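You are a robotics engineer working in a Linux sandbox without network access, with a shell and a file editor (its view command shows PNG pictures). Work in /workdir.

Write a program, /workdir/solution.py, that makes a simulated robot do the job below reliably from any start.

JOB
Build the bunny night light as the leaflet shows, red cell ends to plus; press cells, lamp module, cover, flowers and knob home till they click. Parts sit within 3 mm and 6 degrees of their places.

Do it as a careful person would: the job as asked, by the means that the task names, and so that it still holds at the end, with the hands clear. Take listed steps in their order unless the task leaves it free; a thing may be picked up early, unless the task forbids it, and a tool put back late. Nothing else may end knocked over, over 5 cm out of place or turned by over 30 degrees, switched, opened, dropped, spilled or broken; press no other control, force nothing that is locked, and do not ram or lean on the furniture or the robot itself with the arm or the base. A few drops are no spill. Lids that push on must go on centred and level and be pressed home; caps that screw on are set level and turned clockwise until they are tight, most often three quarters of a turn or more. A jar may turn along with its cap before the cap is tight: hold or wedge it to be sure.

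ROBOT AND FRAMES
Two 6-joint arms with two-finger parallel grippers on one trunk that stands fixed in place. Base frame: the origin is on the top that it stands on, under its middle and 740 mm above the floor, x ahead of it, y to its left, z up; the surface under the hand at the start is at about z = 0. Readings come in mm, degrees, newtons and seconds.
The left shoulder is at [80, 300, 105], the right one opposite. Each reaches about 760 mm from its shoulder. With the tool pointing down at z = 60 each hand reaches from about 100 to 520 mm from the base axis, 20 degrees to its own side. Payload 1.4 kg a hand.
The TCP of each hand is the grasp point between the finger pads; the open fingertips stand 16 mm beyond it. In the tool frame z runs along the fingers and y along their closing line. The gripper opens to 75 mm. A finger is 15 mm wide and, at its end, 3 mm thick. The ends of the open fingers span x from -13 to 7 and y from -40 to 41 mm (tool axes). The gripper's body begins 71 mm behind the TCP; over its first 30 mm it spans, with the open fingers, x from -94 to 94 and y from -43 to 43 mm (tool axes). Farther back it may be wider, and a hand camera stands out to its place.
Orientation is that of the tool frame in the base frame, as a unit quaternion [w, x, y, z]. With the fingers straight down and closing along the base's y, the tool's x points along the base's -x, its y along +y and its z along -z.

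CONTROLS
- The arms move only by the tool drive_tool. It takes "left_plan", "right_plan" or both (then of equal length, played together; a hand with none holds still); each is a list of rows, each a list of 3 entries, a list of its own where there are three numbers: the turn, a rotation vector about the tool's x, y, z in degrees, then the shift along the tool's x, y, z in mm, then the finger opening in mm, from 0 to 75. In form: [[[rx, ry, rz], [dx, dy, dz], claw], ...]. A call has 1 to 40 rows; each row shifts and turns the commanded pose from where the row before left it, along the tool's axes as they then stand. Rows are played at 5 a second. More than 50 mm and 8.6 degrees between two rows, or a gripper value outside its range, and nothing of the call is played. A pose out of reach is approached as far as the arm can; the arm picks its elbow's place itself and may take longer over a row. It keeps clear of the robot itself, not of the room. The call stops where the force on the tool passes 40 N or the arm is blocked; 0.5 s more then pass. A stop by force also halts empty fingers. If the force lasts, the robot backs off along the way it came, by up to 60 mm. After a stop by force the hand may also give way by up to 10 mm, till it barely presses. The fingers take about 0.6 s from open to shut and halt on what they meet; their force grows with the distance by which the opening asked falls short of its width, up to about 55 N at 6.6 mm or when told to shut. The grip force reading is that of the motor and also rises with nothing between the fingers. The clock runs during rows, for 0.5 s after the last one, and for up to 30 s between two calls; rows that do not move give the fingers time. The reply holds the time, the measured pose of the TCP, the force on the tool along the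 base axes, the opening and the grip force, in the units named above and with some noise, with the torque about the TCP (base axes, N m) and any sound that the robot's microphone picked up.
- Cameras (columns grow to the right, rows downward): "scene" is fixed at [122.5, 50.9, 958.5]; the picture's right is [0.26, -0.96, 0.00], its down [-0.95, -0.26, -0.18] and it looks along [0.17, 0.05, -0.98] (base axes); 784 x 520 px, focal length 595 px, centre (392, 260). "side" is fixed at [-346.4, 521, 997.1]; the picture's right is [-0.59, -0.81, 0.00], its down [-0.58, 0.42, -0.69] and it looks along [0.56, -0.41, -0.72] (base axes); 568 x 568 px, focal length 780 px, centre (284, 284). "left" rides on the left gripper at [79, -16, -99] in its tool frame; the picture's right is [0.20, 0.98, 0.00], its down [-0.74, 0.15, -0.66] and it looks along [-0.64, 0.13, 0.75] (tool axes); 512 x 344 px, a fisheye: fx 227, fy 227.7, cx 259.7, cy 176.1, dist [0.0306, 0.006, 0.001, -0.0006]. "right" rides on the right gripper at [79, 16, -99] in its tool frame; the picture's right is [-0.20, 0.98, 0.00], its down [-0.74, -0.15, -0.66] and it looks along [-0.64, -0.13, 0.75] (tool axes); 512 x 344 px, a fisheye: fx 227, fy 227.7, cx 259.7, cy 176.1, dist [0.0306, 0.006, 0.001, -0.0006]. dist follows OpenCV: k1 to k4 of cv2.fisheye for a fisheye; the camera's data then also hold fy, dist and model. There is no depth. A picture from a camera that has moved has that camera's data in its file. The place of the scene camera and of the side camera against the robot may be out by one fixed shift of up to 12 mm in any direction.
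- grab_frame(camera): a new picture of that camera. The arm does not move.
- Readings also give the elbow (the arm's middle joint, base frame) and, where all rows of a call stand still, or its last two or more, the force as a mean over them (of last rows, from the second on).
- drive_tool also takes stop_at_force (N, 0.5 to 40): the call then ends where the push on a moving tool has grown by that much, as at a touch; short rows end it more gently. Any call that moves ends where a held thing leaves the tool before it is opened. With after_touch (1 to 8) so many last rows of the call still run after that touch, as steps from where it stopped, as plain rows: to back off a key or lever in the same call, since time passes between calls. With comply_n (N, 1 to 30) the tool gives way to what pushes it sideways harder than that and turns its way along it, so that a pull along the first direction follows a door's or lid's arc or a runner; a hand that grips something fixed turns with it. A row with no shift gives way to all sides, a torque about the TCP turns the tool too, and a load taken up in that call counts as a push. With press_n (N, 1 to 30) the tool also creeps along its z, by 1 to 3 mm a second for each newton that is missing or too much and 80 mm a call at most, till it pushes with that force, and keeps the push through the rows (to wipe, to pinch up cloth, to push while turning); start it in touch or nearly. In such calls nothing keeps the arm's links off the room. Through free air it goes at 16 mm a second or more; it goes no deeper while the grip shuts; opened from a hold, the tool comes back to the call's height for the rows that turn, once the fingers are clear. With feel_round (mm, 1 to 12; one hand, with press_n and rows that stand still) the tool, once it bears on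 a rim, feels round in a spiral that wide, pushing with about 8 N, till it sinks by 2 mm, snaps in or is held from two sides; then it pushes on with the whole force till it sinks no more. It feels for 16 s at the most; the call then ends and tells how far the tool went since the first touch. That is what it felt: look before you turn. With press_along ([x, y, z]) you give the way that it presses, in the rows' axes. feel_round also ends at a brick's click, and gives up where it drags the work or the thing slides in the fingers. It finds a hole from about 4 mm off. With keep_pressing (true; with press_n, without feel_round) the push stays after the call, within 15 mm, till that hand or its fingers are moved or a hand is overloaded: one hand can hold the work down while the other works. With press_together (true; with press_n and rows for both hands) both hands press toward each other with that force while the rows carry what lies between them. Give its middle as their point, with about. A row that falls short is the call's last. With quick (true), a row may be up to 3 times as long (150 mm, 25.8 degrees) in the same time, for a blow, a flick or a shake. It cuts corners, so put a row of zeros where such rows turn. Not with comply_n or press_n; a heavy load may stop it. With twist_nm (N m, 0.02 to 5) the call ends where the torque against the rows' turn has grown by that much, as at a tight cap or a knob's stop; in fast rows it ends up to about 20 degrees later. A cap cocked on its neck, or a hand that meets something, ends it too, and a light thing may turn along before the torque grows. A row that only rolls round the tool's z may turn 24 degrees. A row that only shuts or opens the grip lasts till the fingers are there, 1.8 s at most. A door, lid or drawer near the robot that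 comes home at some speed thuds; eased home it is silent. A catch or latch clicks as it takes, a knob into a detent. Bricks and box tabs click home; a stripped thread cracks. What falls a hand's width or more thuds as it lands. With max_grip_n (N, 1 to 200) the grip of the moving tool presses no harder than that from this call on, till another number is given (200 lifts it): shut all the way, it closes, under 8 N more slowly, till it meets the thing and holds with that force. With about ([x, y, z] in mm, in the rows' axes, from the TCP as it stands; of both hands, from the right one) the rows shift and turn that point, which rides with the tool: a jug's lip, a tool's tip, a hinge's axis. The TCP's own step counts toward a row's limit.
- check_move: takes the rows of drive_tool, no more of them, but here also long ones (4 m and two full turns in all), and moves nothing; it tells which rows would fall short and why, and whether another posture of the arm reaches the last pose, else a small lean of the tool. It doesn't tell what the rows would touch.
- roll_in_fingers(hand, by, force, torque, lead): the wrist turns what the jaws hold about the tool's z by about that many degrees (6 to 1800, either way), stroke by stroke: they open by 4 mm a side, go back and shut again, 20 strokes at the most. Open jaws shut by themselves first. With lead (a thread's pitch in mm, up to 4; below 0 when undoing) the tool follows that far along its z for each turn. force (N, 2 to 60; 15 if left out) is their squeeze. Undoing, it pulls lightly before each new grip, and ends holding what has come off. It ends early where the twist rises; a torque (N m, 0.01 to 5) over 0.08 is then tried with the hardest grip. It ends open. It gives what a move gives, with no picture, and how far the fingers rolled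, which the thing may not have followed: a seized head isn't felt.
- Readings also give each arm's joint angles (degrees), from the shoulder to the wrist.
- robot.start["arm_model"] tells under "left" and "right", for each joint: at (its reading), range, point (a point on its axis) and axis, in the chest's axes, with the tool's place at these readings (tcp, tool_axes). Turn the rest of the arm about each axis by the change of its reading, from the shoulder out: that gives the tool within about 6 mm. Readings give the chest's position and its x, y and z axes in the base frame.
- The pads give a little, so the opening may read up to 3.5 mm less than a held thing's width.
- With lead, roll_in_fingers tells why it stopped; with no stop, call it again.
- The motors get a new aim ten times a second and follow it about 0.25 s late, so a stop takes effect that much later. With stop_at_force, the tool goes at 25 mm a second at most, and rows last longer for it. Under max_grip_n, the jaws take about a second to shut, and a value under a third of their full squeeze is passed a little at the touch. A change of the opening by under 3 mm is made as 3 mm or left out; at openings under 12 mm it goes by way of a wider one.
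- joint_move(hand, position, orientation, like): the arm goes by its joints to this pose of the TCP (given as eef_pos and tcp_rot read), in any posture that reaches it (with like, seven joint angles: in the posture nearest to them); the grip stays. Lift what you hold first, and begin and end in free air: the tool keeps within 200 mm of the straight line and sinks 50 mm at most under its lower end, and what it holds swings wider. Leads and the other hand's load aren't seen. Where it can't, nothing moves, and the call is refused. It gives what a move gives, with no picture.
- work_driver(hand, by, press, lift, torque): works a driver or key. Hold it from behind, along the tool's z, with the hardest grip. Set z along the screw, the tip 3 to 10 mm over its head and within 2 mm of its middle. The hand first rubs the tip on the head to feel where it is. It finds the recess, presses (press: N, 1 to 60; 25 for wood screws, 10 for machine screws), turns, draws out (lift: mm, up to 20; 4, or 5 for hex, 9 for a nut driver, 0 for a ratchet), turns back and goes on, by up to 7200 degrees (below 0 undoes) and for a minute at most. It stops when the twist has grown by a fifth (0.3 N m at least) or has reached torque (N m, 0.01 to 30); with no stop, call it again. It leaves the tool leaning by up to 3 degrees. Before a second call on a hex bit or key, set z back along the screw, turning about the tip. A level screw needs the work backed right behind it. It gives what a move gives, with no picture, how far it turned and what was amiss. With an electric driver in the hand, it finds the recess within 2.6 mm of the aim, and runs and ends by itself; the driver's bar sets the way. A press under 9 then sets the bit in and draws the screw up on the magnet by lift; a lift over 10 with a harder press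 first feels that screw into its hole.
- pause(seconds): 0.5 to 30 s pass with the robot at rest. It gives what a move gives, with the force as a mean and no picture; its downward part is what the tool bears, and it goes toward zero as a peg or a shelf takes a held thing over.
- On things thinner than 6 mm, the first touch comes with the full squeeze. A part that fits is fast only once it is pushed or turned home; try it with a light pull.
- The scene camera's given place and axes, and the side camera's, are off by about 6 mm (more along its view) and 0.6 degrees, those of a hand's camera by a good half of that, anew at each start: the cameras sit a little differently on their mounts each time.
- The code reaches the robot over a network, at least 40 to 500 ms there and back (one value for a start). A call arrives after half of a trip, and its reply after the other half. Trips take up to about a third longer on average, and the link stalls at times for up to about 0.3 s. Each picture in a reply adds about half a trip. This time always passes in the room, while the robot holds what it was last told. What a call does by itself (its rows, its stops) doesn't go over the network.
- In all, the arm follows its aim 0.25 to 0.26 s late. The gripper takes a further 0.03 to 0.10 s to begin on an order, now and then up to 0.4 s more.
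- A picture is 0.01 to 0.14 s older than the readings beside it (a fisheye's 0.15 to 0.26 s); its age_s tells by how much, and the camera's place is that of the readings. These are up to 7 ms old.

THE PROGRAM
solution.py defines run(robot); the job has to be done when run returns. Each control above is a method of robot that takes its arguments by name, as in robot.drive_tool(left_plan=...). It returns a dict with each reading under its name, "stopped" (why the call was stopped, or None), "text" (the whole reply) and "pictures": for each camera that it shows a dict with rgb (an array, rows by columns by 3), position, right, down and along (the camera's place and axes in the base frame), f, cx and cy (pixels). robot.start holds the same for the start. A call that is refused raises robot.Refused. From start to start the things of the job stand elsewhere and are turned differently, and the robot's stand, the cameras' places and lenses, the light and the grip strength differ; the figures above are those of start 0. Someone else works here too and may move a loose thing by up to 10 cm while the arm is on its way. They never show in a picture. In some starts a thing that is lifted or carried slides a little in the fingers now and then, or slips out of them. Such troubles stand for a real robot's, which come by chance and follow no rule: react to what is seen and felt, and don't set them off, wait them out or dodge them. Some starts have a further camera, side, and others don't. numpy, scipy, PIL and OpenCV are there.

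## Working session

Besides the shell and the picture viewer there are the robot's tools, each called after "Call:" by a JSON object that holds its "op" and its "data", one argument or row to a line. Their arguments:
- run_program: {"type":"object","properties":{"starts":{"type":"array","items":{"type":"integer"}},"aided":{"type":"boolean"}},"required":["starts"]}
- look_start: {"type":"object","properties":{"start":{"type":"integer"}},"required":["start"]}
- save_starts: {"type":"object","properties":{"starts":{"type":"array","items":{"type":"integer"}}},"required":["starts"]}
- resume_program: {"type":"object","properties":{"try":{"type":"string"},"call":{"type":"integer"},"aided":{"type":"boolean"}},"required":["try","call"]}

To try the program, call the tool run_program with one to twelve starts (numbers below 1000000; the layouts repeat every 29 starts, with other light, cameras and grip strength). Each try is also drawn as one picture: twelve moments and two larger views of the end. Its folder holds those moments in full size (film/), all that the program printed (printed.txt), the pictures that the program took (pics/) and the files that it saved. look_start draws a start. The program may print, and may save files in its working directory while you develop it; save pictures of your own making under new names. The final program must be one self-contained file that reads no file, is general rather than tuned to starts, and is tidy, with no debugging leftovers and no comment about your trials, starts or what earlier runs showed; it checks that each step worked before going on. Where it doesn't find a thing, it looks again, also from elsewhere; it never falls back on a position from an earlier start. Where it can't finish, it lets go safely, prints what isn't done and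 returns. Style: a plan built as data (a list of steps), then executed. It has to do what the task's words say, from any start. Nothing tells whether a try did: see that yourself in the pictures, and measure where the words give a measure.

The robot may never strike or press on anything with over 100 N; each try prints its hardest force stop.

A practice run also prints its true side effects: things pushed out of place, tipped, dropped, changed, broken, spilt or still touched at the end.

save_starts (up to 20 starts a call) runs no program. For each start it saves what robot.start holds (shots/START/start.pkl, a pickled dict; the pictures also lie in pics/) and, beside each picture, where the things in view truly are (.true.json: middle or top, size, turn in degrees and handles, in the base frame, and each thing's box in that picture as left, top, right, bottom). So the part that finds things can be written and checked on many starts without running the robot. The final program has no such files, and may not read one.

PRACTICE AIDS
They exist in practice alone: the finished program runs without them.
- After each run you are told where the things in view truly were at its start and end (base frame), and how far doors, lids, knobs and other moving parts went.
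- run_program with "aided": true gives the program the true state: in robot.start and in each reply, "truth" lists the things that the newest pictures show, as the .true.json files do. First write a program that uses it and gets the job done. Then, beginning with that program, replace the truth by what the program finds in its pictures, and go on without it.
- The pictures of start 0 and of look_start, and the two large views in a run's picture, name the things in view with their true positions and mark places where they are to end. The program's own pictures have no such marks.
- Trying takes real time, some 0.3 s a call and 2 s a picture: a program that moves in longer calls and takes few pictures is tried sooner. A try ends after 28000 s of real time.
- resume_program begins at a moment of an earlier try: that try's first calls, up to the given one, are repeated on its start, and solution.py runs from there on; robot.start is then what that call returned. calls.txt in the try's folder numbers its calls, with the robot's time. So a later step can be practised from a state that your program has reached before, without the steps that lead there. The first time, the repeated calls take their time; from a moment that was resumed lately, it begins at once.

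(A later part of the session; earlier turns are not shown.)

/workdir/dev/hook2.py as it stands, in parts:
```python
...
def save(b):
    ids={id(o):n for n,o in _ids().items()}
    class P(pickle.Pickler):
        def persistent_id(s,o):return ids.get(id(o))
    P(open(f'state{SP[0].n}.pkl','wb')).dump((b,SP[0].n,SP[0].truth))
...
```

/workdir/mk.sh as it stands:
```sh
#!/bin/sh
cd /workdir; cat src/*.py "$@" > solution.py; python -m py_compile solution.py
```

Call:
{"op": "run_program", "data": {
  "starts": [229,214,225],
  "aided": true
}}

```text
start 229: the program ran to its end; ended at 638 s after 249 calls; force stops 0; side effects: none; picture: runs/036_start229/film.png
truly, at the start (base frame, mm): night light base middle [242.0, 35.0, 29.0], turned -92.0 degrees; yellow diffuser middle [275.0, -225.0, 27.0], turned -90.0 degrees; hollow bunny shade middle [194.0, 213.0, 47.0], turned 74.0 degrees; battery cell middle [199.0, -122.0, 16.0], turned -92.0 degrees; battery cell middle [244.0, -124.0, 16.0], turned -92.0 degrees; lamp module middle [211.0, -218.0, 25.0], turned -92.0 degrees; green lamp cover middle [358.0, 323.0, 32.0], turned 136.0 degrees; wooden dimmer knob middle [295.0, -161.0, 18.0], turned -92.0 degrees; pink flower peg middle [352.0, -123.0, 16.0], turned -92.0 degrees; pink flower peg middle [350.0, -178.0, 16.0], turned -92.0 degrees; pink flower peg middle [348.0, -233.0, 16.0], turned -92.0 degrees; night light cover board middle [315.0, 237.0, 5.0], turned -99.0 degrees; night light fittings board middle [272.0, -180.0, 6.0], turned -92.0 degrees; night light leaflet middle [581.0, 89.0, 133.0], turned -90.0 degrees
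truly, at the end (base frame, mm): night light base middle [242.0, 35.0, 29.0], turned -92.0 degrees; yellow diffuser middle [242.0, 36.0, 64.0], turned -122.0 degrees; hollow bunny shade middle [242.0, 45.0, 98.0], turned -92.0 degrees; battery cell middle [211.0, 36.0, 25.0], turned -92.0 degrees; battery cell middle [273.0, 34.0, 25.0], turned -92.0 degrees; lamp module middle [242.0, 35.0, 39.0], turned -92.0 degrees; green lamp cover middle [242.0, 35.0, 37.0], turned -92.0 degrees; wooden dimmer knob middle [206.0, -12.0, 56.0], turned -126.0 degrees; pink flower peg middle [199.0, 56.0, 53.0], turned -32.0 degrees; pink flower peg middle [198.0, 23.0, 53.0], turned -32.0 degrees; pink flower peg middle [208.0, 88.0, 53.0], turned -153.0 degrees; night light cover board middle [315.0, 237.0, 5.0], turned -99.0 degrees; night light fittings board middle [272.0, -180.0, 6.0], turned -92.0 degrees
[249] The night light is built.

start 214: the program ran to its end; ended at 595 s after 225 calls; force stops 0; side effects: none; picture: runs/036_start214/film.png
truly, at the start (base frame, mm): night light base middle [245.0, 104.0, 29.0], turned -92.0 degrees; yellow diffuser middle [287.0, -162.0, 27.0], turned -92.0 degrees; hollow bunny shade middle [157.0, 248.0, 44.0], turned 174.0 degrees; battery cell middle [213.0, -57.0, 16.0], turned -94.0 degrees; battery cell middle [258.0, -59.0, 16.0], turned -94.0 degrees; lamp module middle [222.0, -152.0, 25.0], turned -94.0 degrees; green lamp cover middle [380.0, 413.0, 30.0], turned -1.0 degrees; wooden dimmer knob middle [308.0, -98.0, 18.0], turned -94.0 degrees; pink flower peg middle [366.0, -61.0, 16.0], turned -94.0 degrees; pink flower peg middle [363.0, -116.0, 16.0], turned -94.0 degrees; pink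 flower peg middle [359.0, -171.0, 16.0], turned -94.0 degrees; night light cover board middle [313.0, 319.0, 5.0], turned -98.0 degrees; night light fittings board middle [285.0, -116.0, 6.0], turned -94.0 degrees; night light leaflet middle [567.0, 113.0, 133.0], turned -94.0 degrees
truly, at the end (base frame, mm): night light base middle [245.0, 104.0, 29.0], turned -92.0 degrees; yellow diffuser middle [245.0, 105.0, 64.0], turned 28.0 degrees; hollow bunny shade middle [246.0, 115.0, 98.0], turned -92.0 degrees; battery cell middle [214.0, 105.0, 25.0], turned -92.0 degrees; battery cell middle [276.0, 103.0, 25.0], turned -92.0 degrees; lamp module middle [245.0, 104.0, 39.0], turned 88.0 degrees; green lamp cover middle [245.0, 104.0, 37.0], turned -92.0 degrees; wooden dimmer knob middle [209.0, 57.0, 56.0], turned -131.0 degrees; pink flower peg middle [210.0, 157.0, 53.0], turned -91.0 degrees; pink flower peg middle [202.0, 124.0, 53.0], turned -90.0 degrees; pink flower peg middle [201.0, 91.0, 53.0], turned 28.0 degrees; night light cover board middle [313.0, 319.0, 5.0], turned -98.0 degrees; night light fittings board middle [284.0, -116.0, 6.0], turned -94.0 degrees
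[225] The night light is built.

start 225: the program ran to its end; ended at 549 s after 224 calls; force stops 0; side effects: none; picture: runs/036_start225/film.png
truly, at the start (base frame, mm): night light base middle [268.0, 52.0, 29.0], turned -69.0 degrees; yellow diffuser middle [335.0, -230.0, 27.0], turned -91.0 degrees; hollow bunny shade middle [317.0, 367.0, 43.0], turned -90.0 degrees; battery cell middle [261.0, -126.0, 16.0], turned -93.0 degrees; battery cell middle [306.0, -128.0, 16.0], turned -93.0 degrees; lamp module middle [271.0, -222.0, 25.0], turned -93.0 degrees; green lamp cover middle [414.0, 247.0, 32.0], turned -93.0 degrees; wooden dimmer knob middle [356.0, -166.0, 18.0], turned -93.0 degrees; pink flower peg middle [414.0, -129.0, 16.0], turned -93.0 degrees; pink flower peg middle [411.0, -184.0, 16.0], turned -93.0 degrees; pink flower peg middle [408.0, -238.0, 16.0], turned -93.0 degrees; night light cover board middle [364.0, 249.0, 5.0], turned -93.0 degrees; night light fittings board middle [333.0, -185.0, 6.0], turned -93.0 degrees; night light leaflet middle [614.0, -43.0, 133.0], turned -91.0 degrees
truly, at the end (base frame, mm): night light base middle [268.0, 53.0, 29.0], turned -68.0 degrees; yellow diffuser middle [268.0, 52.0, 64.0], turned -119.0 degrees; hollow bunny shade middle [263.0, 61.0, 98.0], turned -68.0 degrees; battery cell middle [297.0, 64.0, 25.0], turned -69.0 degrees; battery cell middle [239.0, 41.0, 25.0], turned -69.0 degrees; lamp module middle [268.0, 53.0, 39.0], turned -68.0 degrees; green lamp cover middle [268.0, 53.0, 37.0], turned -68.0 degrees; wooden dimmer knob middle [254.0, -5.0, 56.0], turned -132.0 degrees; pink flower peg middle [221.0, 54.0, 53.0], turned -8.0 degrees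; pink flower peg middle [233.0, 24.0, 53.0], turned -9.0 degrees; pink flower peg middle [215.0, 87.0, 53.0], turned -126.0 degrees; night light cover board middle [364.0, 249.0, 5.0], turned -93.0 degrees; night light fittings board middle [333.0, -185.0, 6.0], turned -93.0 degrees
[224] The night light is built.
```

```bash
cd /workdir && ./mk.sh && cmp solution.py dev/pure_v1.py && echo pure restored; ls runs/035_start229/pics | grep png | tr '\n' ' '; echo; awk '{printf "%s:%s:%s  ", $1,$2,substr($4,1,1)}' runs/035_start229/calls.txt | fold -w 200; echo; cat src/e_arm.py | sed -n 1,200p
```

```text
pure restored
000_left.png 000_right.png 000_scene.png 000_side.png 004_scene.png 008_right.png 011_right.png 013_right.png 019_right.png 021_right.png 025_right.png 038_right.png 040_right.png 046_right.png 051_right.png 062_right.png 064_right.png 070_right.png 073_right.png 088_left.png 090_left.png 098_scene.png 102_left.png 104_left.png 109_left.png 111_left.png 114_left.png 131_right.png 133_right.png 139_right.png 143_right.png 148_right.png 158_right.png 160_right.png 165_right.png 167_right.png 177_right.png 179_right.png 181_right.png 186_right.png 188_right.png 197_right.png 199_right.png 203_right.png 206_right.png 217_right.png 219_right.png 224_right.png 226_right.png 237_right.png 240_left.png 242_left.png 245_left.png 250_left.png 253_left.png 266_left.png 
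1:4.1:d  2:7.6:d  3:7.8:g  4:31.8:d  5:33.5:d  6:33.7:g  7:36.9:d  8:37.1:g  9:40.4:d  10:40.6:g  11:42.2:d  12:43.3:d  13:49.0:d  14:49.2:g  15:52.3:d  16:52.5:g  17:55.6:d  18:58.1:d  19:58.3:g  20:
61.8:d  21:64.3:d  22:67.0:d  23:70.5:d  24:73.4:d  25:74.7:d  26:76.0:d  27:81.2:d  28:81.4:g  29:84.8:d  30:85.0:g  31:86.6:d  32:87.7:d  33:93.8:d  34:94.0:g  35:97.1:d  36:99.6:d  37:102.1:d  38:1
02.3:g  39:105.9:d  40:108.6:d  41:111.5:d  42:114.4:d  43:115.5:d  44:116.8:d  45:122.0:d  46:122.2:g  47:125.7:d  48:125.8:g  49:127.5:d  50:128.6:d  51:135.9:d  52:136.1:g  53:139.2:d  54:141.8:d  
55:141.9:g  56:145.1:d  57:147.6:d  58:150.3:d  59:153.6:d  60:155.6:d  61:158.9:d  62:160.2:d  63:161.9:d  64:171.0:d  65:176.3:d  66:176.5:g  67:179.8:d  68:180.0:g  69:181.7:d  70:182.8:d  71:184.7
:d  72:185.8:d  73:187.3:d  74:191.2:d  75:191.4:g  76:202.2:d  77:203.1:d  78:203.3:g  79:207.8:d  80:208.0:g  81:209.7:d  82:211.1:d  83:220.1:d  84:220.3:g  85:225.2:d  86:225.4:g  87:228.7:d  88:2
31.2:d  89:231.3:g  90:237.6:d  91:240.1:d  92:242.8:d  93:245.5:d  94:247.2:d  95:248.9:d  96:252.7:d  97:254.0:d  98:255.3:d  99:261.4:d  100:268.9:d  101:271.4:d  102:273.9:d  103:274.1:g  104:277.
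5:d  105:277.7:g  106:279.9:d  107:281.0:d  108:289.9:d  109:290.8:d  110:291.0:g  111:294.2:d  112:296.7:d  113:299.2:d  114:299.4:g  115:302.7:d  116:305.2:d  117:307.8:d  118:308.0:g  119:311.2:d  
120:313.7:d  121:316.6:d  122:319.9:d  123:323.3:d  124:324.6:d  125:325.9:d  126:332.7:d  127:332.9:g  128:336.1:d  129:336.3:g  130:337.9:d  131:339.2:d  132:345.3:d  133:345.5:g  134:348.7:d  135:3
48.9:g  136:352.0:d  137:354.5:d  138:357.2:d  139:360.1:d  140:363.0:d  141:364.3:d  142:365.6:d  143:372.1:d  144:372.3:g  145:375.3:d  146:375.5:g  147:378.7:d  148:378.9:g  149:380.4:d  150:381.7:
d  151:388.2:d  152:388.4:g  153:391.7:d  154:391.9:g  155:395.1:d  156:397.8:d  157:400.5:d  158:403.4:d  159:404.7:d  160:406.1:d  161:412.6:d  162:412.8:g  163:416.0:d  164:416.2:g  165:417.7:d  16
6:418.8:d  167:424.1:d  168:424.3:g  169:427.5:d  170:430.0:d  171:430.1:g  172:433.3:d  173:435.8:d  174:438.5:d  175:441.2:d  176:442.9:d  177:446.2:d  178:447.5:d  179:448.8:d  180:454.7:d  181:454
.9:g  182:458.2:d  183:458.4:g  184:460.7:d  185:462.1:d  186:469.9:d  187:470.1:g  188:473.2:d  189:473.4:g  190:477.2:d  191:479.7:d  192:481.6:d  193:484.4:d  194:487.5:d  195:490.2:d  196:492.9:d 
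 197:494.2:d  198:495.7:d  199:495.9:g  200:502.7:d  201:508.4:d  202:508.6:g  203:511.7:d  204:511.9:g  205:516.0:d  206:516.2:g  207:519.3:d  208:520.4:d  209:529.4:d  210:532.1:d  211:532.3:g  212:
536.1:d  213:538.6:d  214:538.8:g  215:542.4:d  216:544.9:d  217:548.1:d  218:551.2:d  219:554.2:d  220:556.7:d  221:559.2:d  222:561.9:d  223:564.6:d  224:565.9:d  225:568.6:d  226:568.8:g  227:577.9
:d  


# ----------------------------------------------------------------------------
# Arms. Poses given to and by an arm are true ones; postures are as the motors read them.
# ----------------------------------------------------------------------------

PADS = (0, 0, 10)  # about where the fingers hold a thing
PALM = np.vstack([box(np.linspace(-94, 8, 6), np.linspace(-62, 62, 7), (-71, -110)),
                  box((-94, -75), np.linspace(-60, 60, 7), (-51,))])


@functools.lru_cache
def finger_points(opening):
    """Points all along the edges of the fingers."""
    ends = Shape(finger_solids(opening)).ends
    return np.unique(np.linspace(ends[:, 0], ends[:, 1], 9).reshape(-1, 3).round(1), axis=0)


class Setback(Exception):
    """A step did not work out this time."""


class Stopped(Setback):
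    """A move was cut short."""


class Offsets:
    """Six numbers by which readings are off."""

    def __init__(self, belief, spread):
        self.value = np.zeros(6)
        belief.loosen(self, spread)

    def correct(self, d):
        self.value = self.value + d


class Arm:
    SLACK = np.array([0.3, 0.85, -0.65, 0.5, 0.4, 0.4])  # degrees by which friction lets each joint lag
    SHAKE = np.outer([1.6, -1.45, 1.3, -1.15, 1.0, -0.85, 0.7, -0.5, 0.0], SLACK)  # a dying shake
    STIFFNESS = np.array([1.4, 1.4, 1.4, 0.175, 0.175, 0.175])  # N m for each degree of lag
    DRIFT = np.array([0.8, 0.8, 1.3, 0.25, 0.25, 0.2])  # the part of the tool's error that changes with the posture

    def __init__(self, robot, side, belief):
        self.robot, self.side, self.belief = robot, side, belief
        self.chain = Chain(robot.start, side)
        self.offsets = Offsets(belief, [0.4, 0.45, 0.3, 3.0, 1.8, 2.6])
        self.sag, self.drift = Offsets(belief, [1.5, 1.5, 1.2, 0.3, 0.35, 0.3]), Offsets(belief, self.DRIFT)
        self.sag.correct([0, 0, 0, 0, -0.8, 0])
        self.start_slopes = self.chain.forward(self.chain.home)[1] * np.c_[[1, 1, 1, 0, 0, 0]]
        self.q, self.clicks = self.chain.home, 0
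        self.load, self.grip = None, None  # the thing that it holds, and that thing's pose in the tool's frame
        self.note(robot.start)
        self.aim, self.opening = self.read, 75.0
        self.mount, self.calibrated = inv(self.read) @ View(robot.start["pictures"][side]).T, False
        lens = box((-15, 15), (-15, 15), (-15, 15)) + self.mount[:3, 3] - 10 * self.mount[:3, 2]
        self.palm = np.vstack([PALM, lens, lens - (35, 0, 5)])  # with the camera and its stalk

    def hear(self, reply):
        self.clicks += any(sound in reply["text"] for sound in ("snap", "click"))

    def note(self, reply):
        """Take in the readings of a reply."""
        before = self.q
        self.read = pose(reply[self.side + "_eef_pos"], from_quaternion(reply[self.side + "_tcp_rot"]))
        self.q = self.chain.nearest(self.read, np.array(reply[self.side + "_joint angles"])[JOINTS], -5)
        self.width = reply[self.side + "_opening"]
        self.hear(reply)
        keep = np.exp(-(np.abs(self.q - before).max() + 0.3) / 40)
        self.drift.value = self.drift.value * keep
        self.belief.loosen(self.drift, self.DRIFT * np.sqrt(1 - keep ** 2), keep)

    @property
    def bias(self):
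        """The tool's error beside the joints' offsets; the readings are zeroed in the starting posture."""
        return self.sag.value + self.drift.value - self.start_slopes @ self.offsets.value

    def pose_at(self, q):
        return nudge(self.chain.forward(q + self.offsets.value)[0], self.bias)

    @property
    def T(self):
        return self.pose_at(self.q)

    def exact(self, T, near=None):
        """The postures for these tool poses, whatever the joints' ranges."""
        near = self.chain.roughly(T) if near is None else near
        return self.chain.inverse(nudge(T, -self.bias), near + self.offsets.value) - self.offsets.value

    def posture(self, T, near=None):
        """The posture that brings the tool to T, or as near to it as the joints allow."""
        q = self.exact(T, near)
        if self.chain.margin(q) < 3:
            q = np.where(np.isnan(q), self.chain.roughly(T), q) if near is None else near
            for _ in range(3):
                q = self.chain.nearest(nudge(self.chain.forward(q)[0], gap(self.pose_at(q), T)), q)
        return q

    def hull(self):
        """Rough solids of the whole arm."""
        T, joints, _ = self.chain.frames(self.q)
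        cube = box((-42, 42), (-42, 42), (-42, 42))
        ends = [joints[0] * (1, 1, 0), *joints[1:4], apply(T, (0, 0, -110))]
        hand = box((-94, 100), (-65, 65), (-70, -130)), box((-50, 6), (-60, 60), (16, -70))
        return [np.vstack([a + cube, b + cube]) for a, b in zip(ends, ends[1:])] + [apply(T, points) for points in hand]

    def view(self, picture=None):
        """A picture of the hand camera, with the fingers screened off."""
        if picture is None:
            reply = self.robot.grab_frame(camera=self.side)
            self.hear(reply)
            picture = reply["pictures"][self.side]
        if not self.calibrated and not self.load:
            self.find_fingers(picture)
        view = View(picture)
        view.T = view.prior = self.T @ self.mount
        hand = [points for points, _ in finger_solids(self.width)] + [box((-70, 6), (-65, 65), (-45, -100))]
        view.screens = [(Shape([(points, None) for points in hand]), inv(self.mount))]
        T, J = self.chain.forward(self.q + self.offsets.value)
        to_lens = lever(T[:3, :3] @ self.mount[:3, 3])
        view.terms = {self.offsets: to_lens @ (J - self.start_slopes), self.sag: to_lens, self.drift: to_lens}
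        self.belief.loosen(self.drift, [0.2, 0.2, 0.2, 0.08, 0.08, 0.08])
        return view

    def find_fingers(self, picture):
        """Work out from the empty fingers in a picture how the camera sits on the hand."""
        view, fingers = View(picture), Body(Shape(finger_solids(self.width), plain=True), DOWN)
        view.T = view.prior = DOWN @ self.mount
        axes = np.kron(np.eye(2), view.T[:3, :3])
        spread = axes @ np.diag([2.0, 2.0, 6.0, 0.35, 0.35, 0.35]) ** 2 @ axes.T
        view.T = nudge(view.T, -likeliest([Edges(view, fingers, [fingers])], spread, view.T[:3, 3], 5000))
        fit(view, [fingers], [fingers], [view], spread, (4, 4, 3, 2, 2, 1.5, 1.5))
        if fingers.seen > 0.62:
            self.mount, self.calibrated = inv(DOWN) @ view.T, True

    def drive(self, poses, **options):
        """Command these poses as the motors read them; raises a Setback where that is cut short or the load is lost."""
        moves = [inv(a) @ b for a, b in zip([self.aim] + poses, poses)]
        rows = [[rotvec(D).tolist(), D[:3, 3].tolist(), float(self.opening)] for D in moves]
        reply = self.robot.drive_tool(**{self.side + "_plan": rows}, **options)
        self.note(reply)
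        self.aim = self.read if reply["stopped"] or "out of reach" in reply["text"] else poses[-1]
        if self.load and not self.opening and ("left the tool" in reply["text"] or self.width < 5):
            name, self.load = self.load.name, None
            raise Setback("the %s slipped out of the fingers" % name)
        if self.aim is self.read:
            raise Stopped("the %s arm fell short (%s)" % (self.side, reply["stopped"] or "out of reach"))

    def play(self, postures, step=40.0):
        """Command these postures, one after another, in rows of at most `step` mm."""
        poses, last = [self.aim], self.chain.nearest(self.aim, self.q, -5)
        step = min(step, 22.0) if self.load else step
        for q in postures:
            for count in itertools.count(int(np.abs(q - last).max() / 12) + 1):
                way = self.chain.forward(np.linspace(last, q, count + 1))[0]
                if all(norm(d[:3]) < step and norm(d[3:]) < 8 for d in map(gap, way, way[1:])):
                    break
            poses, last = poses + list(way[1:]), q
        for k in range(1, len(poses), 40):
            self.drive(poses[k:k + 40])

    def fingers(self, opening, **options):
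        self.opening = opening
        self.drive([self.aim] * 2, **options)

    def line(self, T, step=12.0):
        """Postures along the straight way from the tool's present pose to T."""
        start, way = self.T, [self.q]
        d = gap(start, T)
        n = int(max(norm(d[:3]) / step, norm(d[3:]) / 5)) + 1
        for k in range(n):
            way.append(self.posture(nudge(start, d * (k + 1) / n), way[-1]))
        return way[1:]

    def trembling(self, postures):
        """The same way with a tremble on it, which keeps friction from pulling the tool aside."""
        return [q + (-1) ** k * 1.1 * self.SLACK for k, q in enumerate(postures)]

    def settle(self, T, within, tries=3, way=None, free=True):
        """Come to rest at T: a dying shake leaves each joint in the middle of its slack.

        Only where the tool is sure to be free does the miss that remains tell how the arm sags."""
        way = way or self.line(T)
        q = self.posture(T, way[-1])
        for _ in range(tries):
            self.play(way + list(q + self.SHAKE))
            way, self.aim = [], nudge(self.aim, 0.5 * free * gap(self.aim, self.read))
            if not free or norm(gap(self.pose_at(q), self.T)[:3] * (1, 1, 0.4)) < within:
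                break

    def pushing(self, T, force):
        """The posture to command so that the soft joints, with the tool held at T, push with this force."""
        q = self.posture(T, self.q)
        J = self.chain.forward(q + self.offsets.value)[1]
        return q + np.degrees(force @ J[:3]) / 1000 / self.STIFFNESS

    def outer(self):
        """Points all round the hand and its load, in the tool's frame."""
        points = [self.palm, finger_points(75.0)]
        if self.load:
```

```bash
cd /workdir && ls runs/035_start214/pics | grep png | tr '\n' ' '; echo; ls runs/035_start225/pics | grep png | tr '\n' ' '; python3 - <<'E'
from PIL import Image
r='runs/035_start229/pics/'
ims=[Image.open(r+n).convert('RGB') for n in ('088_left.png','090_left.png','102_left.png','104_left.png')]
sc=[Image.open(r+n).convert('RGB') for n in ('004_scene.png','098_scene.png')]
W=Image.new('RGB',(1568,520+688))
for i,im in enumerate(sc): W.paste(im,(784*i,0))
for i,im in enumerate(ims): W.paste(im,(512*(i%2),520+344*(i//2)))
W.save('dev/v.png')
E
```

```text
000_left.png 000_right.png 000_scene.png 000_side.png 004_scene.png 008_left.png 011_left.png 013_left.png 019_left.png 021_left.png 032_left.png 035_left.png 040_left.png 044_left.png 056_right.png 059_right.png 062_right.png 068_right.png 073_right.png 089_left.png 091_left.png 099_scene.png 101_left.png 104_left.png 109_left.png 111_left.png 116_left.png 129_left.png 131_left.png 136_left.png 138_left.png 152_right.png 154_right.png 159_right.png 162_right.png 171_right.png 173_right.png 178_right.png 180_right.png 191_right.png 193_right.png 198_right.png 201_right.png 205_right.png 223_right.png 225_right.png 231_right.png 235_right.png 237_right.png 249_right.png 254_left.png 256_left.png 260_left.png 268_left.png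 270_left.png 274_left.png 278_left.png 291_left.png 
000_left.png 000_right.png 000_scene.png 000_side.png 004_scene.png 008_right.png 010_right.png 013_right.png 018_right.png 023_right.png 035_right.png 037_right.png 043_right.png 045_right.png 058_right.png 060_right.png 065_right.png 070_right.png 085_left.png 088_left.png 093_left.png 095_left.png 100_left.png 114_right.png 116_right.png 121_right.png 124_right.png 135_right.png 137_right.png 141_right.png 146_right.png 150_right.png 161_right.png 163_right.png 167_right.png 169_right.png 178_right.png 181_right.png 188_scene.png 190_right.png 192_right.png 196_right.png 200_right.png 204_right.png 209_right.png 211_right.png 221_right.png 223_right.png 227_right.png 231_right.png 236_right.png 238_right.png 249_right.png 253_left.png 256_left.png 259_left.png 263_left.png 265_left.png 278_left.png 
```

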